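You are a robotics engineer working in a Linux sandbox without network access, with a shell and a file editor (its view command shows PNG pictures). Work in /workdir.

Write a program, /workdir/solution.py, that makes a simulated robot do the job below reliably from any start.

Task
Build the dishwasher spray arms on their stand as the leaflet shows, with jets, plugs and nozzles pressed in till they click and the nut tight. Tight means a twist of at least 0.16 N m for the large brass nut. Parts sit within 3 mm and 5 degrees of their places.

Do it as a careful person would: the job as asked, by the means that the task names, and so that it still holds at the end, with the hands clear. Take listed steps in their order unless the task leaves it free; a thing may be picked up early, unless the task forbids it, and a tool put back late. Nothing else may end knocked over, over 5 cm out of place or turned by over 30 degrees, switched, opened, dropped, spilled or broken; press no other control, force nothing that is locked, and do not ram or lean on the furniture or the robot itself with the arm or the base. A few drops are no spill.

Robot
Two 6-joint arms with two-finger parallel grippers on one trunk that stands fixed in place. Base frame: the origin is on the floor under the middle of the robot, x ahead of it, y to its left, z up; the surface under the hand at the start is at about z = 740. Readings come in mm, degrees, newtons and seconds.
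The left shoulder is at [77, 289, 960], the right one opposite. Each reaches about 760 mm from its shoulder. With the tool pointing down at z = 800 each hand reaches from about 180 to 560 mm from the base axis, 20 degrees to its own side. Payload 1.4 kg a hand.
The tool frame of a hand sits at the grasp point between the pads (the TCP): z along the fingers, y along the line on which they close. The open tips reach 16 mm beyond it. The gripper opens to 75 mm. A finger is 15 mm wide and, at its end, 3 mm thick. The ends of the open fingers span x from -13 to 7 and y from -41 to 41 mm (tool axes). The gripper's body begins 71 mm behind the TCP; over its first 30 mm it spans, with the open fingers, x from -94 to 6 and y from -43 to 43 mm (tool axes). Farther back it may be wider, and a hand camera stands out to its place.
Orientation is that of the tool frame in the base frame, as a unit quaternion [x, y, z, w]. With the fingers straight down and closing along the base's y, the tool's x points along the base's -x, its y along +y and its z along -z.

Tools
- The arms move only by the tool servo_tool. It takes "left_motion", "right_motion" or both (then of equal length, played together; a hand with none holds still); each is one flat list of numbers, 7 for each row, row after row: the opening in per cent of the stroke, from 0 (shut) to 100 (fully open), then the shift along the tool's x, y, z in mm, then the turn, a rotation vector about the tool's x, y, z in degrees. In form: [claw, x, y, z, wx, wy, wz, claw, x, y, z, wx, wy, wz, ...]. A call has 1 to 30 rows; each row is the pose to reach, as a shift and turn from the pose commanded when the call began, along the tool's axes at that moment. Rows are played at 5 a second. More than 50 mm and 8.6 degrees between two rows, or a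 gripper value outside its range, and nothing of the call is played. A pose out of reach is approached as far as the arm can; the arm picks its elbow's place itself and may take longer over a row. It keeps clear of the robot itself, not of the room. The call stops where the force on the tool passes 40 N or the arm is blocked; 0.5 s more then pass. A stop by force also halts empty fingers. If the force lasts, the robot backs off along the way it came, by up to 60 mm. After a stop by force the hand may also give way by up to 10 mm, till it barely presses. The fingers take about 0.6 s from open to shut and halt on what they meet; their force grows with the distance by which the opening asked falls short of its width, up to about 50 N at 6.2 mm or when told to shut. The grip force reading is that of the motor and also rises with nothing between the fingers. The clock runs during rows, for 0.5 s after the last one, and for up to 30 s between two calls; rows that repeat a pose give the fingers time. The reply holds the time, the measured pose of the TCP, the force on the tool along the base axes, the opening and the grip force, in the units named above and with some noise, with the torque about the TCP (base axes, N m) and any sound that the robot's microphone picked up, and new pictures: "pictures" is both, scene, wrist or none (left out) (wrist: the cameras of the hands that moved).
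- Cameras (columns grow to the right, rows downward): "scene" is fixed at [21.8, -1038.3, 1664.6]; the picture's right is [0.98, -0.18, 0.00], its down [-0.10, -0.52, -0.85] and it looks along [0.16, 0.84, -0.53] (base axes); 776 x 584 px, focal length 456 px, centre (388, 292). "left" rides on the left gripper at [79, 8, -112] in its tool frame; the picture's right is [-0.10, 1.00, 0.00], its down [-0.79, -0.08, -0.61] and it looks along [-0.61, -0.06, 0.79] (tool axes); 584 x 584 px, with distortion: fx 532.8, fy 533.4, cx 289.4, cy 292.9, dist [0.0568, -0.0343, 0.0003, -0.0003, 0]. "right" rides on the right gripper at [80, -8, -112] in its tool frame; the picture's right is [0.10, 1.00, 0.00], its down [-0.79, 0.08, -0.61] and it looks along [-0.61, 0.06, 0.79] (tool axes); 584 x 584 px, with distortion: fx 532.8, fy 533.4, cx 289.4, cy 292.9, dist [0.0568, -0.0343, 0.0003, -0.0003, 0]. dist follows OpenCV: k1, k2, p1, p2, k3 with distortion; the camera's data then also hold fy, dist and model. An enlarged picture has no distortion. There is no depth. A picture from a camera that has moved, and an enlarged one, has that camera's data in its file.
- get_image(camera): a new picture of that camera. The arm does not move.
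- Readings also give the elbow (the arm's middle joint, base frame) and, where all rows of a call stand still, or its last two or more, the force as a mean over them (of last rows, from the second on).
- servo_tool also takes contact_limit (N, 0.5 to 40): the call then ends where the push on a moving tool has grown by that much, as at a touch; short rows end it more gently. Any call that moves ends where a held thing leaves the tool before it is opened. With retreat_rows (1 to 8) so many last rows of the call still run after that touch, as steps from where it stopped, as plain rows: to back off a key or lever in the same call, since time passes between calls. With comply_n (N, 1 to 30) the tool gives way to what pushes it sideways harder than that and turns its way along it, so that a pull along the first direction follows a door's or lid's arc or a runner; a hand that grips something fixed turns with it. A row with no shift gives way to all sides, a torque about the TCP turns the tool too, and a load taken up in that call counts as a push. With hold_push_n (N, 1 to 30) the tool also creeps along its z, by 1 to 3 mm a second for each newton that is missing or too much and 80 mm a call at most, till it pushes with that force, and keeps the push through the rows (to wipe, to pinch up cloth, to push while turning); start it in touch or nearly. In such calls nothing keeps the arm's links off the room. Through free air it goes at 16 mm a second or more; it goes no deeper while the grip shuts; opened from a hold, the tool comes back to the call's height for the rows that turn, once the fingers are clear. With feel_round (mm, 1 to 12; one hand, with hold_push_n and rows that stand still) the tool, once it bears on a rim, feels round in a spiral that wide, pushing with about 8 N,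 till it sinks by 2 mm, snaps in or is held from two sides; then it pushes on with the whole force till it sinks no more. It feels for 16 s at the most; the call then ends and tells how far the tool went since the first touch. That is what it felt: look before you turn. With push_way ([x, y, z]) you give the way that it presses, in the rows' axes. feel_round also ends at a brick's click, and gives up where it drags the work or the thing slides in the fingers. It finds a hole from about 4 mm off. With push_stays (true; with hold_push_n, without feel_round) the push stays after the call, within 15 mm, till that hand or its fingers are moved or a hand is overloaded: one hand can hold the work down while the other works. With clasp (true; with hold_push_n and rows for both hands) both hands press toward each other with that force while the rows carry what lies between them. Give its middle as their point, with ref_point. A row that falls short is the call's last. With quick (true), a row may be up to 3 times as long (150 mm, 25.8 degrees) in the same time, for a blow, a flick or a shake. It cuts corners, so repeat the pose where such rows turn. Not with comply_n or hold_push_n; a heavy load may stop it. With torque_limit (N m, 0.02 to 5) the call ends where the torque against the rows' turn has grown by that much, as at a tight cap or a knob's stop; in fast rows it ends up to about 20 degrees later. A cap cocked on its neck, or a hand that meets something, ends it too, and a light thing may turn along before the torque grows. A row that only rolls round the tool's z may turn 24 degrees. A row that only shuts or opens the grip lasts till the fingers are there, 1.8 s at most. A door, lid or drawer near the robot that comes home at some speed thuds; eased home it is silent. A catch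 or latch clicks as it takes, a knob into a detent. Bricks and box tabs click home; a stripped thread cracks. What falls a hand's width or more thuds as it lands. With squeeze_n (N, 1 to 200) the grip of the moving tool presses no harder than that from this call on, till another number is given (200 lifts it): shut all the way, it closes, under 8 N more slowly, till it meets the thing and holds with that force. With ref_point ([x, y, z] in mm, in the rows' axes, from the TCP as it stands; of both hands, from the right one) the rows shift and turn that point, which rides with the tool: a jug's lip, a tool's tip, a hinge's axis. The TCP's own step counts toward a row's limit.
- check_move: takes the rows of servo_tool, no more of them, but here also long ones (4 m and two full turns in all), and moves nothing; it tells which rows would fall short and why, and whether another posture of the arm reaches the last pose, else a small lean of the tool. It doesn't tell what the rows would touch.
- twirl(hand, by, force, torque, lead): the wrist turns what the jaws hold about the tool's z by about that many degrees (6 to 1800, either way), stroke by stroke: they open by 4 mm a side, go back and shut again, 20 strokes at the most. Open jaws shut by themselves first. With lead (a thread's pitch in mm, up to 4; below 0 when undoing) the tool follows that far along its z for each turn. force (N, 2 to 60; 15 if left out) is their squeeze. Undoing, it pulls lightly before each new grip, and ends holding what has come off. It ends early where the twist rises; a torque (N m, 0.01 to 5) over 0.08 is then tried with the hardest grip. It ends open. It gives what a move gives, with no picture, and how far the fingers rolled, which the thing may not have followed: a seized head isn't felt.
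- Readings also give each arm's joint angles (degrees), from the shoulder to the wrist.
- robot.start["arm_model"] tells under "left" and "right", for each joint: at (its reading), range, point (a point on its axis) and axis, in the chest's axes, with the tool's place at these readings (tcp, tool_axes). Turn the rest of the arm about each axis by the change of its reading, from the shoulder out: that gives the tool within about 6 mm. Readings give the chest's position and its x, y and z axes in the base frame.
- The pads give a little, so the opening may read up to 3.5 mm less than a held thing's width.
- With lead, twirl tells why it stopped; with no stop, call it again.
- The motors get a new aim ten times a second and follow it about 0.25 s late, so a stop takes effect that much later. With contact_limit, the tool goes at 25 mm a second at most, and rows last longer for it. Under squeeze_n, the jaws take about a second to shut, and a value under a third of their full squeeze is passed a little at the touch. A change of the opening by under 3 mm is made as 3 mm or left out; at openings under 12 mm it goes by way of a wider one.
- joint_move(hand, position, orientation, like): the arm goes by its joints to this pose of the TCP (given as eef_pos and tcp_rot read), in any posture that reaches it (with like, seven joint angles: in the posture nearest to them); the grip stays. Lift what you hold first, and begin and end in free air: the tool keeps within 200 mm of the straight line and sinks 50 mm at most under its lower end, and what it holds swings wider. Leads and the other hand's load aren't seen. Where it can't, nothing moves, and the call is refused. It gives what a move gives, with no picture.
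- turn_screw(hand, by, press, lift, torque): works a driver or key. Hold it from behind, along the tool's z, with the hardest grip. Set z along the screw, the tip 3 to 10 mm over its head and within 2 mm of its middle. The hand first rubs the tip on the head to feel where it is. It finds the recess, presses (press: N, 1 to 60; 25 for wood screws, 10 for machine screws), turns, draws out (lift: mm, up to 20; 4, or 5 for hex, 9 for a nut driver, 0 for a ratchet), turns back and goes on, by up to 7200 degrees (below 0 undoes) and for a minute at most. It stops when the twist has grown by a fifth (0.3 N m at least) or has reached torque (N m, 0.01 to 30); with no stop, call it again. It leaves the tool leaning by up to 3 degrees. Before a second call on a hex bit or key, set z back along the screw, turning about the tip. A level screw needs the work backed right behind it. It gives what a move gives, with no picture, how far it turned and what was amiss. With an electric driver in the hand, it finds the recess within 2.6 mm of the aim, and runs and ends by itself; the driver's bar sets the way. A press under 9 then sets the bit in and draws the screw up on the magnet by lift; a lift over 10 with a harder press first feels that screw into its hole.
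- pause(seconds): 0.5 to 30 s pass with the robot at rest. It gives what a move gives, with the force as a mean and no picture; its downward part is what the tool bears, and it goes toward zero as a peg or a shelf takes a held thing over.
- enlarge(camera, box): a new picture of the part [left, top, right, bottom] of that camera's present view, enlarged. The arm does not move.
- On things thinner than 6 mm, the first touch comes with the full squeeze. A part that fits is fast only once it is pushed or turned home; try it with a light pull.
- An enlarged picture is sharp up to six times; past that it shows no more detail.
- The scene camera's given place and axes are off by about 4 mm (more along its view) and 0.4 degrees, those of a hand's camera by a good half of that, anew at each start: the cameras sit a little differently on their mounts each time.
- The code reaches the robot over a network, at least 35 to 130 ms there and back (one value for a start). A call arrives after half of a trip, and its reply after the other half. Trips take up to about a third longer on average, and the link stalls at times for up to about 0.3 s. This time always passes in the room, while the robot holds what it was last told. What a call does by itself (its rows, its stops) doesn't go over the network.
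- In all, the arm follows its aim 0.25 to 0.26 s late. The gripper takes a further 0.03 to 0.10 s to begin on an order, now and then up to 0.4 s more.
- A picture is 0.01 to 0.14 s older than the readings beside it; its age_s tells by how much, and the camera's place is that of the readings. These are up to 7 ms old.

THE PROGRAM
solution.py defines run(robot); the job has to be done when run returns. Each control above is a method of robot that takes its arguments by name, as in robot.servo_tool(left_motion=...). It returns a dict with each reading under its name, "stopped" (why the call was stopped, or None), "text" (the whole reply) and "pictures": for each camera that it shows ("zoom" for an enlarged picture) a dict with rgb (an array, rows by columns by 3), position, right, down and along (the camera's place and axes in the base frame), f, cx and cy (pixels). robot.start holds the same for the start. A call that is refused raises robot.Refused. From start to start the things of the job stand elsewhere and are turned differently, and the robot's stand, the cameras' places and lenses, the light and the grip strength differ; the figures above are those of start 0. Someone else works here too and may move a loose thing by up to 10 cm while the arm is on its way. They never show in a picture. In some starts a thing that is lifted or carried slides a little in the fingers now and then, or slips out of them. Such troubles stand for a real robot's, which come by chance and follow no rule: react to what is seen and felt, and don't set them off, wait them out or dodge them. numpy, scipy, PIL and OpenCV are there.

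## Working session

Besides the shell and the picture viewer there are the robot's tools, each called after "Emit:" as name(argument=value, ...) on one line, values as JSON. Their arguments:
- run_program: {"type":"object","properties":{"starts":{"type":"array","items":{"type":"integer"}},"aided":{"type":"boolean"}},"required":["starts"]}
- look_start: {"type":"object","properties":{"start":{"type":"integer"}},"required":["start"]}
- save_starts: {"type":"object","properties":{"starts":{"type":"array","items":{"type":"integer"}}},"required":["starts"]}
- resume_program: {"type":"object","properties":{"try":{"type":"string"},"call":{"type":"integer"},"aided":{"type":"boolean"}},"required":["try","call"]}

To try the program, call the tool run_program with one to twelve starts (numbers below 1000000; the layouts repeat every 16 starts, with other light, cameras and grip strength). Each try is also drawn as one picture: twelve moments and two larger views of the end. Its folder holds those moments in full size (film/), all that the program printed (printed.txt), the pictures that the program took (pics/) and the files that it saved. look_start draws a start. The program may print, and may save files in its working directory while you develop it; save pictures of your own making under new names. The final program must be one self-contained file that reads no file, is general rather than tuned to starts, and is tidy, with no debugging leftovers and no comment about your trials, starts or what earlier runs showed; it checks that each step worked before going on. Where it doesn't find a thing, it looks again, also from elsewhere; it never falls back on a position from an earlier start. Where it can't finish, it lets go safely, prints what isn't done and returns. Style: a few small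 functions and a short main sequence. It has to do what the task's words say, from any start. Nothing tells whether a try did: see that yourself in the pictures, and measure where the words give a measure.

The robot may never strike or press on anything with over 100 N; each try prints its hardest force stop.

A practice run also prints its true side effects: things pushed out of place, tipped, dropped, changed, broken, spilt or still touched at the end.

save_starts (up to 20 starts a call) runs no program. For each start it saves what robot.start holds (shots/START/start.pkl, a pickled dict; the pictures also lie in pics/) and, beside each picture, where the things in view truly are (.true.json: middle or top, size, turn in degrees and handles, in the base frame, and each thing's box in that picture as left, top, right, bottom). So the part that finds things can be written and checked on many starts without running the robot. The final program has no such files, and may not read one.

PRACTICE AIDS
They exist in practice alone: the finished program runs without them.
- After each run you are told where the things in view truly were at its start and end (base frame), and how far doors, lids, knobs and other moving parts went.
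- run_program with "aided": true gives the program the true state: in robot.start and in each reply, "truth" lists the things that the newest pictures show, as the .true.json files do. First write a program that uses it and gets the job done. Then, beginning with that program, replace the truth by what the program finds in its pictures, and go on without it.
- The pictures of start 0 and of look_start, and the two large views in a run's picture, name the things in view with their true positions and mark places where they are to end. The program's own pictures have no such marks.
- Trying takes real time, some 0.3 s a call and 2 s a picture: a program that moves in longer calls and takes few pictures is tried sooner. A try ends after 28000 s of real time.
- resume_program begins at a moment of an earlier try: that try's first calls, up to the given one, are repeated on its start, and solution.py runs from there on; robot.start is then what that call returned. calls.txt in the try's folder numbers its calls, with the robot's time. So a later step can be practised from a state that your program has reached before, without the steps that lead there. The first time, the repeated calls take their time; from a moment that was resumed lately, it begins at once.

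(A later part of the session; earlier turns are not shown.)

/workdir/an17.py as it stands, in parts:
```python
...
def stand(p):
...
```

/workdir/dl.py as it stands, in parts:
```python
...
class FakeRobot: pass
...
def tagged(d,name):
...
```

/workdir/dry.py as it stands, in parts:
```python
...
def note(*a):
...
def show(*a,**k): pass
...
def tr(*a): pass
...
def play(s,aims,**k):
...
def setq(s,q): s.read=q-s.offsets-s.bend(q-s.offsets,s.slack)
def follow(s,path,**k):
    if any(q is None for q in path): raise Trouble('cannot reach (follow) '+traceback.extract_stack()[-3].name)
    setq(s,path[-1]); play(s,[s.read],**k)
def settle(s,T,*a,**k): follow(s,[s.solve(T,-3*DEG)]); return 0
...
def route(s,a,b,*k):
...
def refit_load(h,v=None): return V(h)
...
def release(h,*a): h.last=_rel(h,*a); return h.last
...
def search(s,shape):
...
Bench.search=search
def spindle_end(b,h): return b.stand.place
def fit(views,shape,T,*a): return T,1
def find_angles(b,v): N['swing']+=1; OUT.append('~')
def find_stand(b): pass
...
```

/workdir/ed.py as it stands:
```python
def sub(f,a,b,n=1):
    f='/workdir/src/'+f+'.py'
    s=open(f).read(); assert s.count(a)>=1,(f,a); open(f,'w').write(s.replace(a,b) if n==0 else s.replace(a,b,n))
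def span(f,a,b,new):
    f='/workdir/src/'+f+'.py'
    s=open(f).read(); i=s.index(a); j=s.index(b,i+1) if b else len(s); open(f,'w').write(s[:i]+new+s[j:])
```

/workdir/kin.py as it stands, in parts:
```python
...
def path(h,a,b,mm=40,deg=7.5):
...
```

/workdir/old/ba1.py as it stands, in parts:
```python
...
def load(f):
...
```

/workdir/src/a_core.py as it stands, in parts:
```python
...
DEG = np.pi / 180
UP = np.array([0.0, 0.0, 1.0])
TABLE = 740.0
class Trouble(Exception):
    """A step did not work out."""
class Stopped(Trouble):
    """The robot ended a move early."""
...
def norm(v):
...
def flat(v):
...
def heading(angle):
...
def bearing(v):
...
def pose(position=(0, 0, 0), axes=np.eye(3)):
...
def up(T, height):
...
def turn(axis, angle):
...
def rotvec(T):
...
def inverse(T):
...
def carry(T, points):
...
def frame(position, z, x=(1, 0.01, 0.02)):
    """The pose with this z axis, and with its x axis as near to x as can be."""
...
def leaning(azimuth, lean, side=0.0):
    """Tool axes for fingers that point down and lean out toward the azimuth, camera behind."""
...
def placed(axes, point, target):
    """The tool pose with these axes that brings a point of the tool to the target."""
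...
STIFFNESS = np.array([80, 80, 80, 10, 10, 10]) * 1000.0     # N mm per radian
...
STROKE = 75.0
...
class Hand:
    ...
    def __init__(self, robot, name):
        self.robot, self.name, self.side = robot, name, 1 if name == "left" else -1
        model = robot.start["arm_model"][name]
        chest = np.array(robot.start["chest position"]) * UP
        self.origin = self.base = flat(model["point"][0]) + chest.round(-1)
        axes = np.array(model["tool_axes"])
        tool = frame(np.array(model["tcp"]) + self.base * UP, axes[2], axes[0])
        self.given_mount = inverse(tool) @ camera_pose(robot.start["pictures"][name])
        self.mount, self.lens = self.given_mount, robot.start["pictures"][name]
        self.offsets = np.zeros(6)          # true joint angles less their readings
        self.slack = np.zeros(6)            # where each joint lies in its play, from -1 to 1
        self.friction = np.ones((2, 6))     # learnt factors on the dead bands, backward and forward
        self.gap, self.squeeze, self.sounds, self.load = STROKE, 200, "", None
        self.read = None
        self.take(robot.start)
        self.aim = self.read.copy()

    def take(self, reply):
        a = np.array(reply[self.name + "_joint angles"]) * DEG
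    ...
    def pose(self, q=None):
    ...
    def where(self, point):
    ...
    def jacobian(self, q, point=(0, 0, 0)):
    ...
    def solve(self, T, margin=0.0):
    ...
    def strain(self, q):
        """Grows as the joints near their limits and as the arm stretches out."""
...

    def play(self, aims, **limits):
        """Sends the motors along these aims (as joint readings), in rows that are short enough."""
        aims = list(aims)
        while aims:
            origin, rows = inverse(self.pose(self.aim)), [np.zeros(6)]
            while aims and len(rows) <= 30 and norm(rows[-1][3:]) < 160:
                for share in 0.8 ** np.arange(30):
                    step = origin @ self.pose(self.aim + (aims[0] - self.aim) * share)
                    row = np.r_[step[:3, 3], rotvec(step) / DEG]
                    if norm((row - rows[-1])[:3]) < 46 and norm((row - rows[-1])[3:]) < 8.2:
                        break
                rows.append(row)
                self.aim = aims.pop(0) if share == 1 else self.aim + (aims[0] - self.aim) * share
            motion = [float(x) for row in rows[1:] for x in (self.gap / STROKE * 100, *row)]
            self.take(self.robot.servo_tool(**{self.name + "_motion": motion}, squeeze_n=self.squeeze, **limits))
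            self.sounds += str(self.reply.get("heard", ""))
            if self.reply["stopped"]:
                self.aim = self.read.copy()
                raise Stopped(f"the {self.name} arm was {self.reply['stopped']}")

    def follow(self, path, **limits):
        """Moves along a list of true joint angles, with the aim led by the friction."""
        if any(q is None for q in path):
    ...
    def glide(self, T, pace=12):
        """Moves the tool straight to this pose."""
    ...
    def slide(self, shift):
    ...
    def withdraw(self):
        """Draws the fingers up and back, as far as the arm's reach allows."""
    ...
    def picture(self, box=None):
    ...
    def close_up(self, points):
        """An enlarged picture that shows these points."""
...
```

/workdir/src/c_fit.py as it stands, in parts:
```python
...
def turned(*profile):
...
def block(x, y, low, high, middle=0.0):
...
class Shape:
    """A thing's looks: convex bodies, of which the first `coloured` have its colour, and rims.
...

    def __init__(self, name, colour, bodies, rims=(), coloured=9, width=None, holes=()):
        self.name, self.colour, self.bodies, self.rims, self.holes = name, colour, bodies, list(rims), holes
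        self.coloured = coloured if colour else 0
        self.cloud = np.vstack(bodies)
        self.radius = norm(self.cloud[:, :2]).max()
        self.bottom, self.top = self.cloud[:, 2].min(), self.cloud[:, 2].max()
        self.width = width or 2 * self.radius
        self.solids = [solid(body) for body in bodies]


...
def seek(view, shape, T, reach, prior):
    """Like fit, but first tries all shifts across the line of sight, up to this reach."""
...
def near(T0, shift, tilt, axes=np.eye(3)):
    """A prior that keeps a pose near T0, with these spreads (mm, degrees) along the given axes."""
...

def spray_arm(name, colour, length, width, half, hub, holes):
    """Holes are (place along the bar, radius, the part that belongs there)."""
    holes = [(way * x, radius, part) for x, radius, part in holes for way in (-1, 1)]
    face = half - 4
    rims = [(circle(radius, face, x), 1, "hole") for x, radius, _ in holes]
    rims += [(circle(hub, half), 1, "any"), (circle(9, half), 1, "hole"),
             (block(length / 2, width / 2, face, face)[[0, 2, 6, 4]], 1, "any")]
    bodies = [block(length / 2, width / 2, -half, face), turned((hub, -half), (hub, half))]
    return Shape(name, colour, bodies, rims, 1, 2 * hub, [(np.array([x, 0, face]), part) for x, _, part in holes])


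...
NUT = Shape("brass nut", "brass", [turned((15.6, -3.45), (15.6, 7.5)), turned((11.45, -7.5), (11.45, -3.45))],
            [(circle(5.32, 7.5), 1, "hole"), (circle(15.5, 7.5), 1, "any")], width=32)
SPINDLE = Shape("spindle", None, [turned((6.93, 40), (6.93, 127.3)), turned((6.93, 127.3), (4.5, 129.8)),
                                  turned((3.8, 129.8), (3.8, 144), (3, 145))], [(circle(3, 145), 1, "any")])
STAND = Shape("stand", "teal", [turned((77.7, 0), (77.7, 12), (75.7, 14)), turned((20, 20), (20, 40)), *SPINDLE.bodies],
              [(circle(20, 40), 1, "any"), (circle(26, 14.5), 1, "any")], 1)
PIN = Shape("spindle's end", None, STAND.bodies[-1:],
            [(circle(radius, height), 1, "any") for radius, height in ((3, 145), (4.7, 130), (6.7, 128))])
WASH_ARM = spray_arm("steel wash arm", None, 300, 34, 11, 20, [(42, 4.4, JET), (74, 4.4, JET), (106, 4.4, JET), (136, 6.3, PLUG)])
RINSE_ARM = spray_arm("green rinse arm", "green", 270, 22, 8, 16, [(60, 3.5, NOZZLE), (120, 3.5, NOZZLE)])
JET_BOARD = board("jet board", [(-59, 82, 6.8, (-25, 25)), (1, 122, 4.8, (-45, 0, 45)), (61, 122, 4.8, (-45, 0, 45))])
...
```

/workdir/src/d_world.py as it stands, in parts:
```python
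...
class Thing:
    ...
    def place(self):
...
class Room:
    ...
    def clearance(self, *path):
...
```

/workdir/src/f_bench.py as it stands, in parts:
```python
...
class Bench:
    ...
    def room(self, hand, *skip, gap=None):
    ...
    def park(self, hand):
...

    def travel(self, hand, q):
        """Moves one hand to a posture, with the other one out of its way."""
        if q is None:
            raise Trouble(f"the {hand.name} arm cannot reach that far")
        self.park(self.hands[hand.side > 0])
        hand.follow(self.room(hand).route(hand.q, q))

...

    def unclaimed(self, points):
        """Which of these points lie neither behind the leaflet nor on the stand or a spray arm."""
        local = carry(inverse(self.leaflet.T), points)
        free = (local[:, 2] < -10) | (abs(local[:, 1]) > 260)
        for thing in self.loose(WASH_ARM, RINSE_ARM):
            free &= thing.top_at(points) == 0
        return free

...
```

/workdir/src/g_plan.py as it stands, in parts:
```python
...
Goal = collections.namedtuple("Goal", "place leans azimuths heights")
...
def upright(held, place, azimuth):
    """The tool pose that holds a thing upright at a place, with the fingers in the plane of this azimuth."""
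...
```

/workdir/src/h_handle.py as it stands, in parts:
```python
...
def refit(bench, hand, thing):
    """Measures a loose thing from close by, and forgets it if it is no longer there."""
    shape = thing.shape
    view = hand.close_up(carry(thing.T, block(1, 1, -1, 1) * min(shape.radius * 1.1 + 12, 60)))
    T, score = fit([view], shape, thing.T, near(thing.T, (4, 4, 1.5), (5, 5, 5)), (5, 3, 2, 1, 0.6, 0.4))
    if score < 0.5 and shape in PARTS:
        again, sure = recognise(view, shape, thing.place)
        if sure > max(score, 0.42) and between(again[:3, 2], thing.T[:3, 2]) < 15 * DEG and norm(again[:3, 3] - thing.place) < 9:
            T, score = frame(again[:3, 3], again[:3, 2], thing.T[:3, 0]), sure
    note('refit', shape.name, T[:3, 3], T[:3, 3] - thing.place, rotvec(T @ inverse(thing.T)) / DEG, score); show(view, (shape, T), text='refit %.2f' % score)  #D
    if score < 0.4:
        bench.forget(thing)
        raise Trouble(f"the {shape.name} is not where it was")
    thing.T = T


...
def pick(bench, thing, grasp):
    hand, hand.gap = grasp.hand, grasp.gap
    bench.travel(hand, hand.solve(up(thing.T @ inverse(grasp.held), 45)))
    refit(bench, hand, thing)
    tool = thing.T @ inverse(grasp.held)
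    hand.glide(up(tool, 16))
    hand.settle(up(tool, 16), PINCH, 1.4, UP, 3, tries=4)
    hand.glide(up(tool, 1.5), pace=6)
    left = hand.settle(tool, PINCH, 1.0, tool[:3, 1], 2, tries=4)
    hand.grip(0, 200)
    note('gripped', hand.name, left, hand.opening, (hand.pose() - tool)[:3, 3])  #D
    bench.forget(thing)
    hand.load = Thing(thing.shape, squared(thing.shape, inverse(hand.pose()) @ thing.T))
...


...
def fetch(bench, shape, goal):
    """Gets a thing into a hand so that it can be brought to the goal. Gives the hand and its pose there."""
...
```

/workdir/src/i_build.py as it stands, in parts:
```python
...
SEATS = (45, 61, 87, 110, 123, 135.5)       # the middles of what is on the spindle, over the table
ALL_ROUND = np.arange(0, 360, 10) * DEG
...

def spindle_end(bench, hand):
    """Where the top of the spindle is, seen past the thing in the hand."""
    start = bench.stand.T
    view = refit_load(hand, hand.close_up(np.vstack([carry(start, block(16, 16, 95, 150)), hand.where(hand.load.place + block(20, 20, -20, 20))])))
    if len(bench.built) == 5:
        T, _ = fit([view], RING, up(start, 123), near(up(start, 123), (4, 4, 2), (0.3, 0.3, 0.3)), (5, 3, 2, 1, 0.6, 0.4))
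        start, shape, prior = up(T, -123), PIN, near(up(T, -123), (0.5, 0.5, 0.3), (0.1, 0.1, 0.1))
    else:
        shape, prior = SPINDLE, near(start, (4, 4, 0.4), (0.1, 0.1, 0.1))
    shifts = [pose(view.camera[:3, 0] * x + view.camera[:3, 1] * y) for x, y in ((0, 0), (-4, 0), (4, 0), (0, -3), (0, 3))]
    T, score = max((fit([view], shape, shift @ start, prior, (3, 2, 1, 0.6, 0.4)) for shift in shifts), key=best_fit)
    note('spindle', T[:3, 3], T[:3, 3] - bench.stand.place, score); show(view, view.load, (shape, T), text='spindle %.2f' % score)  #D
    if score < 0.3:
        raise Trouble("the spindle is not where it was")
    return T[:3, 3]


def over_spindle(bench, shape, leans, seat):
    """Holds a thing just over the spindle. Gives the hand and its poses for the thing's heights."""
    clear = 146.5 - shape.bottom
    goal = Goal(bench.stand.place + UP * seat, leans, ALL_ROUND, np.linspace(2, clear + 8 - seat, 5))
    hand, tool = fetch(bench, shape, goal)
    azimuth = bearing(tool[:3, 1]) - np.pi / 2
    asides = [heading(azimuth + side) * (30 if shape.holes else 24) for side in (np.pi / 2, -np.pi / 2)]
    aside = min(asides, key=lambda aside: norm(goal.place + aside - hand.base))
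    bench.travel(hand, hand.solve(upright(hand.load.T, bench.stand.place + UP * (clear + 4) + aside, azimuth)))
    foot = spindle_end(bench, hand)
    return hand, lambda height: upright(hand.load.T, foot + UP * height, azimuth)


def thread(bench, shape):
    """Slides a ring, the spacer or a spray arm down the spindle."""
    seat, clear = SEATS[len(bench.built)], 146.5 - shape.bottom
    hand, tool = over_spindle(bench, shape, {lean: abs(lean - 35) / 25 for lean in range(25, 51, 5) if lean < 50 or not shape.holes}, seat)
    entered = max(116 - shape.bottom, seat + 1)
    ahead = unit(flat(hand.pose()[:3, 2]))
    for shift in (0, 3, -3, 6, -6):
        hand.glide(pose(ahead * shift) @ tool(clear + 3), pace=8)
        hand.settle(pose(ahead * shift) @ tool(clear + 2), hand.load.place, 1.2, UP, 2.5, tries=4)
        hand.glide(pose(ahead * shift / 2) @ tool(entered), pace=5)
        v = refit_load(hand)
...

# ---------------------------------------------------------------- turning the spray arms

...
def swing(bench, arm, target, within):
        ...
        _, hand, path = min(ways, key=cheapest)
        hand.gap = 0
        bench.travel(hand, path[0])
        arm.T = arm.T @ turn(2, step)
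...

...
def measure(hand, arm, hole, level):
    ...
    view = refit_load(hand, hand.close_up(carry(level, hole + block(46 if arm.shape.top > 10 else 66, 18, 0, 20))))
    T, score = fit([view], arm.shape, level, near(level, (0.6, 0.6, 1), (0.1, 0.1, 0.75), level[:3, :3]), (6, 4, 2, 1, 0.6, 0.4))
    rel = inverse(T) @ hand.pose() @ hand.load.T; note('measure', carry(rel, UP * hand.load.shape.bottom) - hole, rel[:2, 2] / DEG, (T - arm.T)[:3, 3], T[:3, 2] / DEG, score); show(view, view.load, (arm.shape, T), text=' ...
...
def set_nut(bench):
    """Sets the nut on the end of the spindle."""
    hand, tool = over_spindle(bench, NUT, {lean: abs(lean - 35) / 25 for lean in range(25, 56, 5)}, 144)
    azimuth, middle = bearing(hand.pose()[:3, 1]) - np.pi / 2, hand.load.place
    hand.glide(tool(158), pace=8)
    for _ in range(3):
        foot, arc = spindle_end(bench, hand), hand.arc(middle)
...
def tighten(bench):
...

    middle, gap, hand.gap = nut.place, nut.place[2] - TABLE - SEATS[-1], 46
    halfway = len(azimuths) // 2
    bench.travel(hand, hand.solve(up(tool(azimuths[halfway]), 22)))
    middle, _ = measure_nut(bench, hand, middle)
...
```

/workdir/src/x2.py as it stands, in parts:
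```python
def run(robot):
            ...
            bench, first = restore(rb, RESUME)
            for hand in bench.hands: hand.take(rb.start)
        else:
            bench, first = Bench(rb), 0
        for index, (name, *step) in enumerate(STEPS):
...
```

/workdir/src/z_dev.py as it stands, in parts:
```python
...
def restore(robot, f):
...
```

View /workdir/v/m.png

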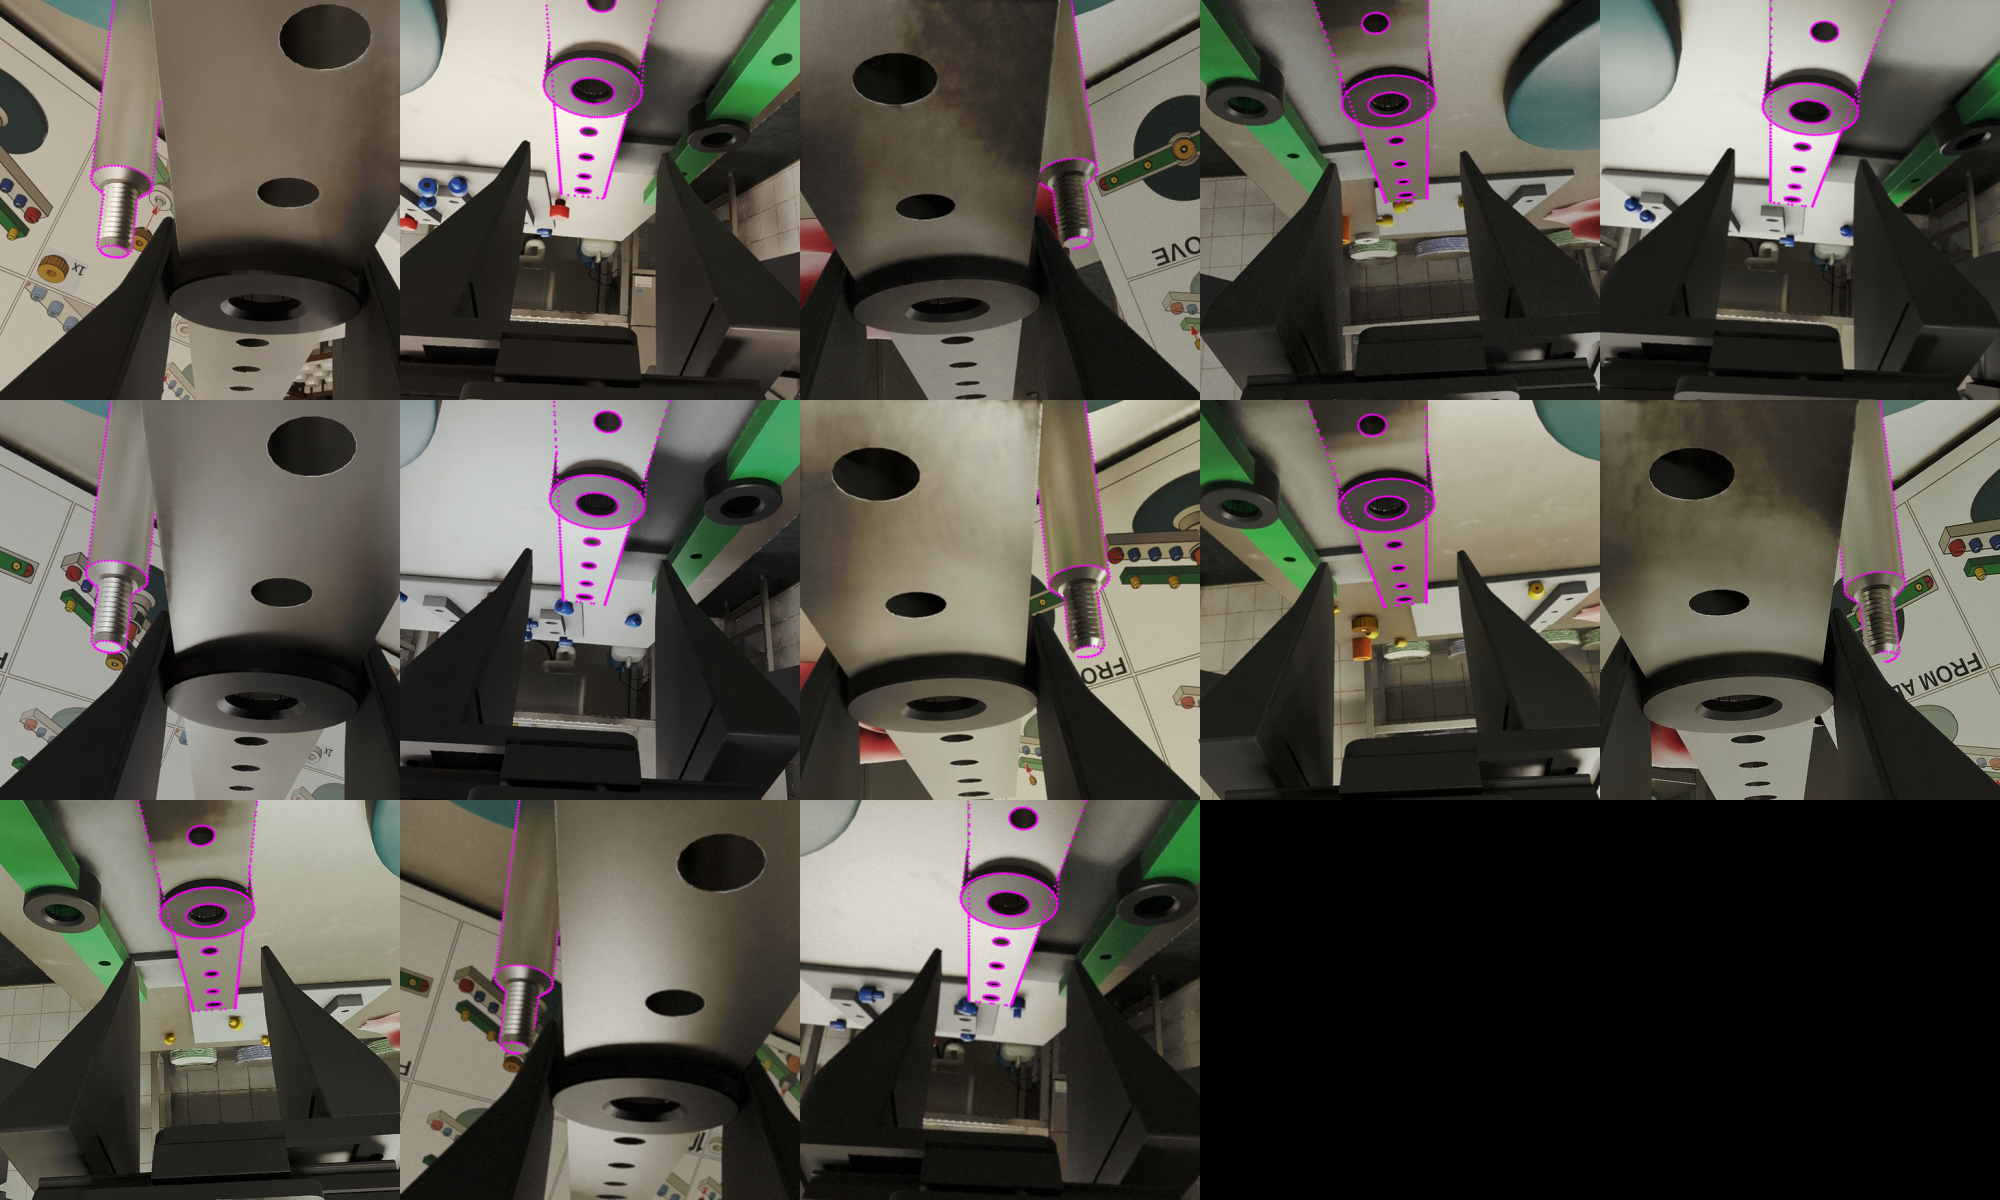

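```bash
cd /workdir; cat > t2.py <<'E'
exec(open('dl.py').read())
for s in range(41,48):
    d='runs/036_start%d'%s
    b,_=restore(FakeRobot(),d+'/cp_02.pkl'); T0=b.stand.T
    for f,t in tagged(d,'spindle')[:2]:
        (n,L),(_,T)=t['tag']
        h=b.hands[t['name']=='right']; q=t['read']+h.offsets
        J=h.jacobian(q,carry(inverse(t['tool']),L[:3,3])); c=J@(J[2]/STIFFNESS)
        sag=(161.5 if n!='white ring' else 155.5)-(L[2,3]-T0[2,3])
        print(s,n,round(sag,1),c[:3],norm(c[3:])/DEG,sag/c[2],norm(L[:2,2])/norm(c[3:]))
E
python t2.py; grep -rn "rinse\|green" runs/0[0-3]*/notes.txt | grep -i "force\|lift" | head -5
```

```text
41 white ring -3.2 [4.18 1.52 6.77] 1.3875094755755693 -0.46872048731753063 0.37615579090038803
41 steel wash arm 12.9 [3.   1.9  5.18] 1.0704021588102632 2.4937010212378414 2.2724102419038563
42 white ring 0.8 [3.73 3.15 7.97] 1.5080618148799392 0.09835533668328908 0.4893718336268789
42 steel wash arm 9.8 [ 3.24 -2.04  5.46] 1.1358504078595513 1.788088702441157 2.3352413344648366
43 white ring 0.3 [3.7  2.46 5.88] 1.3252616588482544 0.05789830144136899 0.218860673966517
44 white ring 4.6 [2.89 2.14 4.94] 1.0897298376999258 0.9273984291930635 0.7928317889841981
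44 steel wash arm 13.4 [3.2  2.04 4.89] 1.0865446688332365 2.7316250767544425 2.5343639478032776
45 white ring 1.0 [3.5  2.95 7.14] 1.3839780437928322 0.13444274459847888 0.13130600239909612
45 steel wash arm 11.9 [ 3.37 -2.21  5.46] 1.1529698447063892 2.1772585809173592 2.412069648793381
46 white ring 1.4 [3.52 3.05 7.51] 1.4329718359069745 0.18912396944161147 0.16452084145302467
46 steel wash arm 10.7 [ 3.29 -2.05  4.5 ] 1.0715047785105516 2.3682200403362224 2.7957631795132505
47 white ring 1.2 [4.12 2.45 6.49] 1.369872025727015 0.1813573596325509 0.12786609517387473
47 steel wash arm 9.4 [3.31 2.03 5.29] 1.1257698032222256 1.774148948204485 2.5963904517646728
```

```bash
cd /workdir; cat > t.py <<'E'
exec(open('dl.py').read())
L=pickle.load(open(sorted(glob.glob('runs/%s*'%sys.argv[1]))[0]+'/log.pkl','rb'))
for i in range(int(sys.argv[2]),min(int(sys.argv[3]),len(L))):
    n,k,o=L[i]
    for h in('left','right'):
        if n=='servo_tool' and h+'_motion' in k: print(i+1,h[0],len(k[h+'_motion'])//7,o['time_s'],o[h+'_eef_pos'],o[h+'_wrist_force'],o[h+'_moment'],o[h+'_opening'],o.get('heard',''),o['stopped'] or '')
    if n!='servo_tool': print(i+1,n,[(t['name'][-9:],t['centre'],t['yaw']) for t in o.get('truth',[]) if re.search(sys.argv[4] if len(sys.argv)>4 else 'stand|wash arm',t['name'])])
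E
python t.py 036_start41 110 160; python t.py 036_start46 60 80 ring | grep -v ' [lr] '
```

```text
111 enlarge [('arm stand', [527.0, -66.0, 812.0], -86.0), (' wash arm', [378.0, -67.0, 795.0], -85.0)]
112 r 12 215.4 [495.2, -60.1, 889.7] [-0.1, 0.3, 0.0] [-0.01, 0.12, 0.06] 39.7  
113 enlarge [('arm stand', [527.0, -66.0, 812.0], -86.0), (' wash arm', [495.0, -52.0, 890.0], -131.0)]
114 r 7 217.7 [500.7, -73.7, 885.1] [-10.8, -1.2, -2.8] [-0.03, -0.06, -0.1] 39.7  
115 r 1 218.5 [501.0, -74.5, 885.3] [3.0, 2.1, -1.6] [0.03, 0.02, -0.03] 39.7  
116 r 1 219.4 [501.5, -74.4, 885.4] [3.0, 3.4, -3.0] [0.11, 0.08, 0.02] 39.7  
117 r 1 220.2 [501.4, -74.3, 887.4] [5.5, 3.8, -3.0] [0.08, 0.14, 0.04] 39.7  
118 r 1 221.0 [501.2, -74.1, 890.1] [4.7, 4.8, -3.8] [-0.03, 0.11, -0.11] 39.7  
119 r 10 223.6 [500.1, -74.2, 880.9] [-6.0, -2.4, 11.7] [-0.13, -0.41, -0.06] 39.7  
120 enlarge [('arm stand', [527.0, -66.0, 812.0], -86.0), (' wash arm', [499.0, -67.0, 881.0], -131.0)]
121 r 5 225.5 [493.0, -77.0, 892.3] [-0.5, 0.2, -4.7] [0.06, -0.06, 0.03] 39.7  
122 r 7 227.5 [500.9, -72.2, 889.5] [-13.0, -3.7, -4.2] [0.1, 0.0, -0.02] 39.7  
123 r 1 228.4 [500.7, -73.4, 889.7] [5.3, 2.5, -0.4] [0.1, 0.04, -0.01] 39.7  
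124 r 1 229.3 [501.6, -73.8, 889.7] [5.7, 4.0, -1.5] [0.04, 0.17, -0.07] 39.7  
125 r 1 230.1 [501.9, -73.8, 893.8] [7.1, 4.7, -2.3] [0.04, 0.23, -0.04] 39.7  
126 r 1 230.9 [501.5, -73.4, 893.9] [5.5, 4.1, -1.4] [-0.08, 0.2, -0.11] 39.7  
127 r 10 233.6 [499.8, -74.6, 884.0] [-3.3, 0.2, 13.5] [-0.09, -0.4, -0.1] 39.7  
128 enlarge [('arm stand', [527.0, -66.0, 812.0], -86.0), (' wash arm', [499.0, -67.0, 882.0], -131.0)]
129 r 5 235.5 [494.6, -76.0, 897.7] [-1.7, -1.2, -4.6] [0.1, -0.07, 0.02] 39.7  
130 r 6 237.3 [499.7, -76.6, 892.4] [-9.3, -0.9, -2.3] [-0.08, 0.11, -0.01] 39.7  
131 r 1 238.1 [499.5, -76.7, 892.7] [0.5, 1.9, -3.5] [0.05, 0.15, 0.04] 39.7  
132 r 1 239.0 [501.9, -74.2, 893.0] [4.0, 3.3, -2.5] [0.02, 0.2, 0.06] 39.7  
133 r 1 239.8 [501.8, -74.0, 893.3] [7.4, 6.0, -2.1] [-0.07, 0.18, -0.07] 39.7  
134 r 1 240.6 [509.4, -72.8, 903.2] [8.3, 5.1, -2.3] [-0.05, 0.13, -0.06] 39.7  
135 r 11 243.4 [524.9, -79.9, 895.2] [0.7, -2.1, 13.5] [0.05, 0.02, 0.08] 39.7  
136 enlarge [('arm stand', [527.0, -66.0, 812.0], -86.0), (' wash arm', [526.0, -74.0, 896.0], -132.0)]
137 r 4 245.1 [519.6, -81.9, 898.4] [-3.0, -1.7, -3.7] [0.05, 0.0, -0.02] 39.7  
138 r 5 246.7 [523.9, -71.5, 893.9] [-9.9, -5.6, -4.3] [0.05, -0.02, 0.09] 39.7  
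139 r 1 247.6 [523.3, -70.7, 894.3] [-0.6, -0.1, -2.8] [-0.08, -0.01, -0.02] 39.7  
140 r 1 248.4 [524.1, -69.6, 895.5] [-1.6, -0.5, -5.6] [-0.09, 0.05, -0.04] 39.7  
141 r 1 249.2 [524.7, -68.3, 897.9] [5.1, 1.1, -3.0] [-0.1, 0.04, -0.03] 39.7  
142 r 1 250.2 [525.8, -68.3, 904.0] [6.1, 2.0, -2.9] [-0.03, 0.1, -0.07] 39.7  
143 r 9 252.7 [525.9, -72.3, 872.5] [6.6, 2.2, -0.6] [0.0, 0.07, 0.0] 39.7  
144 enlarge [('arm stand', [527.0, -66.0, 812.0], -86.0), (' wash arm', [527.0, -66.0, 871.0], -132.0)]
145 r 12 255.9 [525.7, -72.7, 809.0] [1.0, -0.1, 5.2] [-0.03, -0.12, -0.03] 39.7  
146 r 5 257.6 [524.8, -71.6, 809.6] [0.2, 0.4, 2.3] [0.04, -0.31, -0.06] 49.4  
147 r 6 259.4 [520.1, -81.0, 853.3] [-0.6, 0.9, -3.2] [0.0, -0.05, -0.05] 49.6  
148 enlarge [('arm stand', [527.0, -66.0, 812.0], -86.0), (' wash arm', [527.0, -66.0, 801.0], -132.0)]
149 r 12 263.7 [503.3, -99.2, 858.2] [6.6, 14.5, -3.6] [-0.32, -0.48, 0.39] 13.4  
150 r 25 269.4 [478.4, -93.7, 853.6] [9.6, 0.4, -9.6] [0.2, 0.25, -0.16] 13.1  
151 r 6 271.2 [443.6, -119.3, 939.2] [-0.1, 1.0, -3.3] [-0.01, -0.08, -0.09] 74.9  
152 get_image [('arm stand', [497.0, -81.0, 812.0], -83.0), (' wash arm', [497.0, -81.0, 801.0], -129.0)]
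153 r 7 274.0 [379.8, -92.4, 930.5] [5.4, 2.8, 1.2] [-0.01, 0.1, 0.1] 74.9  
154 get_image [('arm stand', [497.0, -81.0, 812.0], -83.0), (' wash arm', [497.0, -81.0, 801.0], -129.0)]
155 r 7 278.1 [475.0, -169.3, 857.1] [-6.7, -1.2, -1.1] [-0.1, 0.03, 0.06] 0.0  
156 r 29 284.6 [412.0, -83.6, 856.7] [-0.2, 0.4, -3.1] [-0.01, -0.1, -0.04] 0.0  
157 r 9 287.0 [413.9, -134.4, 937.1] [-0.1, 1.8, -2.2] [-0.04, -0.12, -0.07] 74.6  
158 get_image [('arm stand', [497.0, -81.0, 812.0], -83.0), (' wash arm', [497.0, -81.0, 801.0], 157.0)]
159 r 15 292.0 [193.7, -430.2, 955.8] [4.5, -1.3, 1.1] [-0.1, -0.03, -0.07] 74.6  
160 l 13 295.3 [460.8, 331.4, 820.9] [0.9, 1.3, 3.6] [0.1, 0.14, 0.01] 27.0  
61 enlarge [('ring ring', [277.0, -364.0, 745.0], -8.0), ('ring ring', [409.0, -160.0, 753.0], -45.0)]
62 enlarge [('ring ring', [277.0, -364.0, 745.0], -8.0), ('ring ring', [409.0, -160.0, 753.0], -45.0)]
63 enlarge [('ring ring', [277.0, -364.0, 745.0], -8.0), ('ring ring', [409.0, -160.0, 753.0], -45.0)]
64 enlarge [('ring ring', [277.0, -364.0, 745.0], -8.0), ('ring ring', [409.0, -160.0, 753.0], -45.0)]
65 enlarge [('ring ring', [277.0, -364.0, 745.0], -8.0), ('ring ring', [409.0, -160.0, 753.0], -45.0)]
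66 enlarge [('ring ring', [277.0, -364.0, 745.0], -8.0), ('ring ring', [409.0, -160.0, 753.0], -45.0)]
68 get_image [('ring ring', [277.0, -364.0, 745.0], -8.0), ('ring ring', [409.0, -160.0, 753.0], -45.0)]
69 enlarge [('ring ring', [277.0, -364.0, 745.0], -8.0), ('ring ring', [409.0, -160.0, 753.0], -45.0)]
70 enlarge [('ring ring', [277.0, -364.0, 745.0], -8.0), ('ring ring', [409.0, -160.0, 753.0], -45.0)]
72 get_image [('ring ring', [277.0, -364.0, 745.0], -8.0), ('ring ring', [409.0, -160.0, 753.0], -45.0)]
73 enlarge [('ring ring', [277.0, -364.0, 745.0], -8.0), ('ring ring', [409.0, -160.0, 753.0], -45.0)]
75 get_image [('ring ring', [277.0, -364.0, 745.0], -8.0), ('ring ring', [409.0, -160.0, 753.0], -45.0)]
77 enlarge [('ring ring', [277.0, -364.0, 745.0], -8.0), ('ring ring', [441.0, -212.0, 753.0], -47.0)]
79 get_image [('ring ring', [277.0, -364.0, 745.0], -8.0), ('ring ring', [441.0, -212.0, 753.0], -47.0)]
```

```bash
cd /workdir; python - <<'E'
from ed import *
# load feed-forward
sub('a_core','''        self.aim = self.read.copy()

    def take''','''        self.aim, self.sent = self.read.copy(), self.pose(self.read)

    def take''')
span('a_core','    def play(self','    def follow(','''    def play(self, aims, **limits):
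        """Sends the motors along these aims (as joint readings), raised so that they bear the load."""
        aims, weight = list(aims), self.load.shape.weight if self.load else 0
        while aims:
            origin, rows = inverse(self.sent), [np.zeros(6)]
            while aims and len(rows) <= 30 and norm(rows[-1][3:]) < 160:
                for share in 0.8 ** np.arange(30):
                    aim = self.aim + (aims[0] - self.aim) * share
                    self.sent = self.pose(aim + self.jacobian(aim)[2] * weight / STIFFNESS)
                    row = np.r_[(origin @ self.sent)[:3, 3], rotvec(origin @ self.sent) / DEG]
                    if norm((row - rows[-1])[:3]) < 46 and norm((row - rows[-1])[3:]) < 8.2:
                        break
                rows.append(row)
                self.aim = aims.pop(0) if share == 1 else aim
            motion = [float(x) for row in rows[1:] for x in (self.gap / STROKE * 100, *row)]
            self.take(self.robot.servo_tool(**{self.name + "_motion": motion}, squeeze_n=self.squeeze, **limits))
            self.sounds += str(self.reply.get("heard", ""))
            if self.reply["stopped"]:
                self.aim, self.sent = self.read.copy(), self.pose(self.read)
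                raise Stopped(f"the {self.name} arm was {self.reply['stopped']}")

''')
sub('c_fit','''coloured=9, width=None, holes=()):''','''coloured=9, width=None, holes=(), weight=0.0):''')
sub('c_fit','''        self.coloured = coloured if colour else 0
''','''        self.coloured, self.weight = coloured if colour else 0, weight
''')
sub('c_fit','def spray_arm(name, colour, length, width, half, hub, holes):','def spray_arm(name, colour, length, width, half, hub, weight, holes):')
sub('c_fit','''[(np.array([x, 0, face]), part) for x, _, part in holes])''','''[(np.array([x, 0, face]), part) for x, _, part in holes], weight)''')
sub('c_fit','None, 300, 34, 11, 20, [','None, 300, 34, 11, 20, 2.3,\n                     [')
sub('c_fit','"green", 270, 22, 8, 16, [','"green", 270, 22, 8, 16, 0.6, [')
sub('c_fit','(6.93, 127.3)), turned((6.93, 127.3), (4.5, 129.8)),','(6.93, 127.2)), turned((6.93, 127.2), (4.5, 129.6)),')
sub('c_fit','turned((3.8, 129.8)','turned((3.8, 129.6)')
span('c_fit','PIN = Shape','WASH_ARM = ','')
# travel with a change of the opening
span('f_bench','    def travel(','    def unclaimed(','''    def travel(self, hand, q, gap=None):
        """Moves one hand to a posture, with the other one out of its way; sets its opening where there is room."""
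        if q is None:
            raise Trouble(f"the {hand.name} arm cannot reach that far")
        self.park(self.hands[hand.side > 0])
        if gap not in (None, hand.gap):
            for _ in range(3):
                if min(self.room(hand, gap=passing).clearance(hand.q) for passing in np.linspace(hand.gap, gap, 4)) < 6:
                    hand.withdraw()
            hand.gap = gap
        hand.follow(self.room(hand).route(hand.q, q))

    def sight(self, point, distance, aside):
        """A picture from above a point, with the hand turned by about `aside` from straight ahead."""
        ways = []
        for hand in self.hands:
            spot, gap = carry(hand.mount @ turn(0, 0.2), UP * distance), hand.gap if hand.load else STROKE
            bias = 2 * (hand.side * point[1] < 0) + (0 if not hand.load else 20 if hand.load.shape.holes else -2.5)
            for azimuth, lean in itertools.product(np.arange(-90, 91, 22.5) * DEG, np.arange(-35, 46, 10) * DEG):
                q = hand.solve(placed(leaning(bearing(point - hand.base) + azimuth, lean), spot, point), 4 * DEG)
                if q is not None:
                    ways.append((bias + hand.strain(q) + lean + 0.4 * abs(azimuth - aside * hand.side), hand, q, gap))
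        for _, hand, q, gap in sorted(ways, key=cheapest):
            if self.room(hand, gap=gap).clearance(q) > 15:
                self.travel(hand, q, gap)
                return hand.picture()
        raise Trouble("no place was found to look from")

''')
sub('h_handle','''    hand, hand.gap = grasp.hand, grasp.gap
    bench.travel(hand, hand.solve(up(thing.T @ inverse(grasp.held), 45)))''','''    hand = grasp.hand
    bench.travel(hand, hand.solve(up(thing.T @ inverse(grasp.held), 45)), grasp.gap)''')
sub('h_handle','''fit([view], shape, thing.T, near(thing.T, (4, 4, 1.5), (5, 5, 5)), (5, 3, 2, 1, 0.6, 0.4))''','''seek(view, shape, thing.T, 9, near(thing.T, (3, 3, 2), (3, 3, 3)))''')
sub('i_build','''        hand.gap = 0
        bench.travel(hand, path[0])''','''        bench.travel(hand, path[0], 0)''')
sub('i_build','''    middle, gap, hand.gap = nut.place, nut.place[2] - TABLE - SEATS[-1], 46
    halfway = len(azimuths) // 2
    bench.travel(hand, hand.solve(up(tool(azimuths[halfway]), 22)))''','''    middle, halfway = nut.place, len(azimuths) // 2
    bench.travel(hand, hand.solve(up(tool(azimuths[halfway]), 22)), 46)''')
span('i_build','def spindle_end(','# ---------------------------------------------------------------- turning the spray','''def spindle_end(bench, hand):
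    """Where the foot of the spindle is, by its upper end as seen past the thing in the hand."""
    start = bench.stand.T
    shown = np.vstack([carry(start, block(18, 18, 100, 152)), hand.where(hand.load.place + block(18, 18, -18, 18))])
    view = refit_load(hand, hand.close_up(shown))
    bodies = [thing.shape.bodies[bool(thing.shape.holes)] + UP * seat for thing, seat in zip(bench.built, SEATS)]
    spindle = SPINDLE.bodies[0].clip((-9, -9, bodies[-1][:, 2].max() if bodies else 0), None)
    shape = Shape("spindle", None, [spindle, *SPINDLE.bodies[1:]], SPINDLE.rims)
    T, score = seek(view, shape, start, 10, near(start, (3, 3, 3), (0.2, 0.2, 0.2)))
    note('spindle', T[:3, 3], T[:3, 3] - bench.stand.place, score, 'load', hand.where(hand.load.place) - T[:3, 3], (hand.pose() @ hand.load.T)[:2, 2] / DEG); show(view, view.load, (shape, T), text='spindle %.2f' % score)  #D
    if score < 0.4:
        raise Trouble("the spindle is not where it was")
    return carry(T, UP * 140) - UP * 140


def over_spindle(bench, shape, leans, seat):
    """Holds a thing beside the spindle's end. Gives the hand, its azimuth and the foot of the spindle."""
    clear = 152 - shape.bottom
    goal = Goal(bench.stand.place + UP * seat, leans, ALL_ROUND, np.linspace(2, clear + 3 - seat, 5))
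    hand, tool = fetch(bench, shape, goal)
    azimuth = bearing(tool[:3, 1]) - np.pi / 2
    asides = [heading(azimuth + side) * (shape.width / 2 + 14) for side in (np.pi / 2, -np.pi / 2)]
    aside = min(asides, key=lambda aside: norm(goal.place + aside - hand.base))
    bench.travel(hand, hand.solve(upright(hand.load.T, bench.stand.place + UP * clear + aside, azimuth)))
    return hand, azimuth, spindle_end(bench, hand)


def seated(view, shape, T):
    """The pose of a thing that should sit here on the spindle; None if the picture does not show it."""
    found, score = seek(view, shape, T, 8, near(T, (3, 3, 3), (2, 2, 3)))
    note('seated', (found - T)[:3, 3], found[:3, 2], score); show(view, (shape, found), text='seated %.2f' % score); tr(shape.name[-4:] + '|stand')  #D
    return frame(T[:3, 3], UP, found[:3, 0]) if score > 0.3 and abs(found[2, 3] - T[2, 3]) < 6 else None


def thread(bench, shape):
    """Slides a ring, the spacer or a spray arm down the spindle."""
    seat = SEATS[len(bench.built)]
    leans = {lean: abs(lean - 35) / 25 for lean in range(25, 46 if shape.holes else 51, 5)}
    hand, azimuth, foot = over_spindle(bench, shape, leans, seat)

    def tool(height):
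        return upright(hand.load.T, foot + UP * height, azimuth)

    hand.glide(tool(152 - shape.bottom), pace=8)
    hand.settle(tool(149 - shape.bottom), hand.load.place, 1.2, UP, 2.5, tries=4)
    hand.glide(tool(entered := max(120 - shape.bottom, seat + 1)), pace=5)
    miss = hand.where(hand.load.place) - foot - UP * entered
    note('entered', miss, hand.reply[hand.name + '_wrist_force'])  #D
    if miss[2] > 17 or norm(miss[:2]) > 9:
        hand.slide(UP * 35)
        raise Trouble(f"the {shape.name} does not go on the spindle")
    foot += flat(miss) * (norm(miss[:2]) > 2)
    with contextlib.suppress(Stopped):      # from here on it can only slide down to its seat
        hand.glide(tool(seat + 1), pace=7)
    note('down', hand.where(hand.load.place) - foot, hand.reply[hand.name + '_wrist_force'])  #D
    T = frame(bench.stand.place + UP * seat, UP, release(hand).T[:3, 0])
    found = seated(hand.close_up(carry(T, block(60 if shape.holes else 26, 26, -26, 26))), shape, T)
    if found is None and (found := seated(bench.sight(T[:3, 3], 260, 0), shape, T)) is None:
        raise Trouble(f"the {shape.name} does not sit in its place")
    bench.built.append(Thing(shape, found))
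    bench.things.append(bench.built[-1])


''')
sub('i_build','''    hand, tool = over_spindle(bench, NUT, {lean: abs(lean - 35) / 25 for lean in range(25, 56, 5)}, 144)
    azimuth, middle = bearing(hand.pose()[:3, 1]) - np.pi / 2, hand.load.place
    hand.glide(tool(158), pace=8)
''','''    hand, azimuth, foot = over_spindle(bench, NUT, {lean: abs(lean - 35) / 25 for lean in range(25, 56, 5)}, 144)
    middle = hand.load.place
    hand.glide(upright(hand.load.T, foot + UP * 159, azimuth), pace=8)
''')
sub('i_build','''fit([view], arm.shape, level, near(level, (0.6, 0.6, 1), (0.1, 0.1, 0.75), level[:3, :3]), (6, 4, 2, 1, 0.6, 0.4))''','''seek(view, arm.shape, level, 8, near(level, (0.6, 0.6, 1), (0.1, 0.1, 0.75), level[:3, :3]))''')
# dev: checkpoints of older versions
sub('x2','''for hand in bench.hands: hand.take(rb.start)''','''for hand in bench.hands:
                hand.take(rb.start)
                if not hasattr(hand, 'sent'): hand.sent = hand.pose(hand.aim)''')
s=open('dry.py').read()
s=s.replace("def fit(views,shape,T,*a): return T,1","def fit(views,shape,T,*a): return T,1\nseek=fit").replace("def spindle_end(b,h): return b.stand.place","def spindle_end(b,h): return b.stand.place.copy()")
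open('dry.py','w').write(s)
E
(timeout 550 python dry.py '036_start4[0-3]' > o1.txt 2>&1 &) ; timeout 550 python dry.py '036_start4[4-7]' > o2.txt 2>&1; sleep 3; cat o1.txt o2.txt
```

```text
036_start40 {'pick': 13, 'calls': 174, 'swing': 3, 'stage': 7} 12s 
    L1.7 | L1.3 | L1.2 | L1.4 | ~~~L2.3 | L0.8>L1.6 | jet 5 L0.8>R0.3>R0.2>R0.2>R0.2>R0.2> FAIL the blue jet could not be turned the right way
036_start41 {'pick': 23, 'calls': 427, 'swing': 8, 'stage': 5} 32s 
    R0.9 | R0.1 | ~L0.5 | L0.9 | L1.9 | ~~L1.9 | L0.2>L0.8 | L0.3>L1.1 | L0.3 | ~~L0.5 | R0.0 | R0.1 | R0.7 | R0.5>R0.8 | ~~R0.4>R0.8 | R0.4>R0.8 | ~ | R1.0 | R0.3 |  | 
036_start42 {'pick': 23, 'calls': 328, 'stage': 7, 'swing': 8} 24s 
    R1.7 | L0.1 | L1.8 | L2.1>L0.6 | L1.7>L0.8 | L0.2>L1.4 | ~~L0.1>L0.6 | L0.4>L0.6 | L0.3 | ~~L0.7 | L0.1 | L0.2 | ~R0.8 | R1.0 | ~~R0.3>R0.8 | R0.9>R1.0 | ~ | the upper ring  FAIL none white ring
036_start43 {'pick': 21, 'calls': 385, 'swing': 7, 'stage': 3} 22s 
    R1.7 | R0.1 | ~L0.6 | L0.9 | L1.2 | ~~L1.3 | L1.7 | L0.2>L0.9 | L1.1 | ~~L0.8>L0.6 | R0.3 | L0.3 | R1.2 | ~R1.5 | R0.8 | R1.5>R1.2 | ~ | R1.3 | R0.3 |  | 
036_start44 {'pick': 27, 'calls': 458, 'swing': 8, 'stage': 9} 32s 
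    R1.6 | R0.0 | ~L0.7 | L0.2>L0.8 | L1.0>L1.2 | ~~L0.6>L1.1 | L0.3>L0.8 | L0.2>L1.2 | L0.3 | ~~L0.8>L0.4 | R1.8>R0.0 | R0.2 | R0.8 | R1.3 | R0.3>R1.2 | ~~R0.3>R0.8 | ~ | R1.1 | R0.3 |  | 
036_start45 {'pick': 19, 'calls': 278, 'swing': 7, 'stage': 4} 20s 
    R1.7 | L0.1 | L0.6 | L0.6 | L1.4 | L3.1 | ~~L0.9>L0.7 | L0.4>L0.6 | L0.3 | ~~R0.1>L0.4 | R0.2 | L0.2 | ~R1.0 | R1.7 | ~~R0.3>R0.8 | nozzle 4  FAIL none yellow nozzle
036_start46 {'pick': 26, 'calls': 445, 'stage': 8, 'swing': 6} 32s 
    L1.5 | L0.0 | L0.5 | L1.6 | L0.2>L0.6 | L2.2>L0.6 | L1.4>L0.7 | ~L0.4>L0.7 | L1.5 | ~L0.8>L0.4 | L0.0 | L0.2 | ~R1.0 | R0.1>R1.0 | ~~R0.3>R0.8 | R0.5>R1.0 | ~ | R1.4 | R0.6 |  | 
036_start47 {'pick': 25, 'calls': 440, 'swing': 8, 'stage': 7} 23s 
    R1.6 | R0.0 | ~L0.9 | L1.6 | L0.3>L0.8 | ~~L0.3>L0.7 | R0.9>L0.8 | L0.4>L0.9 | L0.3 | ~~L0.4 | R0.0 | R0.2 | R0.8 | R0.3>R0.8 | R0.5>R1.5 | ~~R0.3>R0.8 | ~ | R1.1 | R0.4 |  | 
```

```bash
cd /workdir; timeout 200 python dry.py '036_start40' v 2>&1 | grep -v '^ *File\|^    ' | tail -36 | cut -c1-170; cat sv.py; ls runs/036_start42 | head -30
```

```text
   direct blue jet [624.12 408.76 755.15] 2.26 left
   pick [624.12 408.76 755.15] left [ 0.4  -0.59 -0.7 ] [np.float64(-10.001554041632467)]
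   setting left 0.35 -46.0
jet 4
   holes [7.   7.   0.51]
   direct blue jet [459.66 379.02 747.92] inf None
   detour [451.43 309.35 746.09] 3.01 0.81 left [514.45 400.79 766.44]
   pick [451.43 309.35 746.09] left [ 0.66  0.21 -0.72] [np.float64(-10.001554041632467)]
   direct blue jet [515.98 392.02 755.14] 1.62 left
   pick [515.98 392.02 755.14] left [-0.12  0.68 -0.72] [np.float64(-10.001554041632467)]
   setting left 0.51 -46.0
jet 5
   holes [7 7] -15 [7 7]
   holes [7 7]
   direct blue jet [459.66 379.02 747.92] inf None
   detour [679.94 373.5  747.93] 10.25 0.75 left [466.44  12.22 767.37]
   pick [679.94 373.5  747.93] left [ 0.61 -0.08 -0.79] [np.float64(-10.001554041632467)]
   direct blue jet [459.66 379.02 747.92] inf None
   detour [468.01   8.03 754.51] 9.42 0.29 right [463.63   0.44 768.57]
   pick [468.01   8.03 754.51] right [-0.17  0.47 -0.87] [np.float64(-10.001554041632467)]
   direct blue jet [459.66 379.02 747.92] inf None
   detour [467.98   7.99 754.51] 9.3 0.16 right [463.63   0.44 768.57]
   pick [467.98   7.99 754.51] right [ 0.25  0.43 -0.87] [np.float64(-10.001554041632467)]
   direct blue jet [459.66 379.02 747.92] inf None
   detour [467.99   8.01 754.51] 9.3 0.16 right [463.63   0.44 768.57]
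   pick [467.99   8.01 754.51] right [ 0.25  0.43 -0.87] [np.float64(-10.001554041632467)]
   direct blue jet [459.66 379.02 747.92] inf None
   detour [467.99   8.01 754.51] 9.3 0.16 right [463.63   0.44 768.57]
   pick [467.99   8.01 754.51] right [ 0.25  0.43 -0.87] [np.float64(-10.001554041632467)]
   direct blue jet [459.66 379.02 747.92] inf None
   detour [467.99   8.01 754.51] 9.3 0.16 right [463.63   0.44 768.57]
   pick [467.99   8.01 754.51] right [ 0.25  0.43 -0.87] [np.float64(-10.001554041632467)]
Traceback (most recent call last):
Trouble: the blue jet could not be turned the right way
   CHECKPOINT dry call 78
036_start40 {'pick': 13, 'calls': 174, 'swing': 3, 'stage': 7} 10s 
from dl import *
for d in sorted(glob.glob('runs/%s_*'%sys.argv[1])):
    try: b=restore(FakeRobot(),d+'/cp_surveyed.pkl')
    except Exception as e: print(d,open(d+'/notes.txt').read()[-500:]); continue
    tr_=[t for t in pickle.load(open(d+'/things.pkl','rb')) if shapeof(t)]; P=b.loose(*PARTS); errs=[]; bad=[]
    for t in tr_:
        m=[p for p in P if norm(carry(p.T,UP*(p.shape.top+p.shape.bottom)/2)-t['centre'])<9]
        if not m: bad.append(('miss',t['name'],t['centre'])); continue
        p=m[0]; P.remove(p); e=carry(p.T,UP*(p.shape.top+p.shape.bottom)/2)-t['centre']; errs.append(e); tilt=between(p.T[:3,2],UP)/DEG
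        if p.shape is not shapeof(t) or min(abs(tilt-t['tilt']),abs(180-tilt-t['tilt']) if p.shape in (RING,SPACER) else 99)>6: bad.append(('wrong',t['name'],t['centre'],t['tilt'],p.shape.name,round(tilt)))
    sc=sorted(float(l.split()[-1]) for l in open(d+'/notes.txt') if 'identify' in l)
    print(d[5:],open(d+'/notes.txt').read().split('\n')[-2][:12],len(tr_),len(errs),'max',abs(np.array(errs)).max(0).round(1),bad,'extra',[(p.shape.name,p.place.round()) for p in P],[x for x in sc if 0.3<x<0.66])
calls.txt
cp_01.pkl
cp_02.pkl
cp_03.pkl
film
film.png
log.pkl
notes.txt
pics
printed.txt
solution.py
views
```

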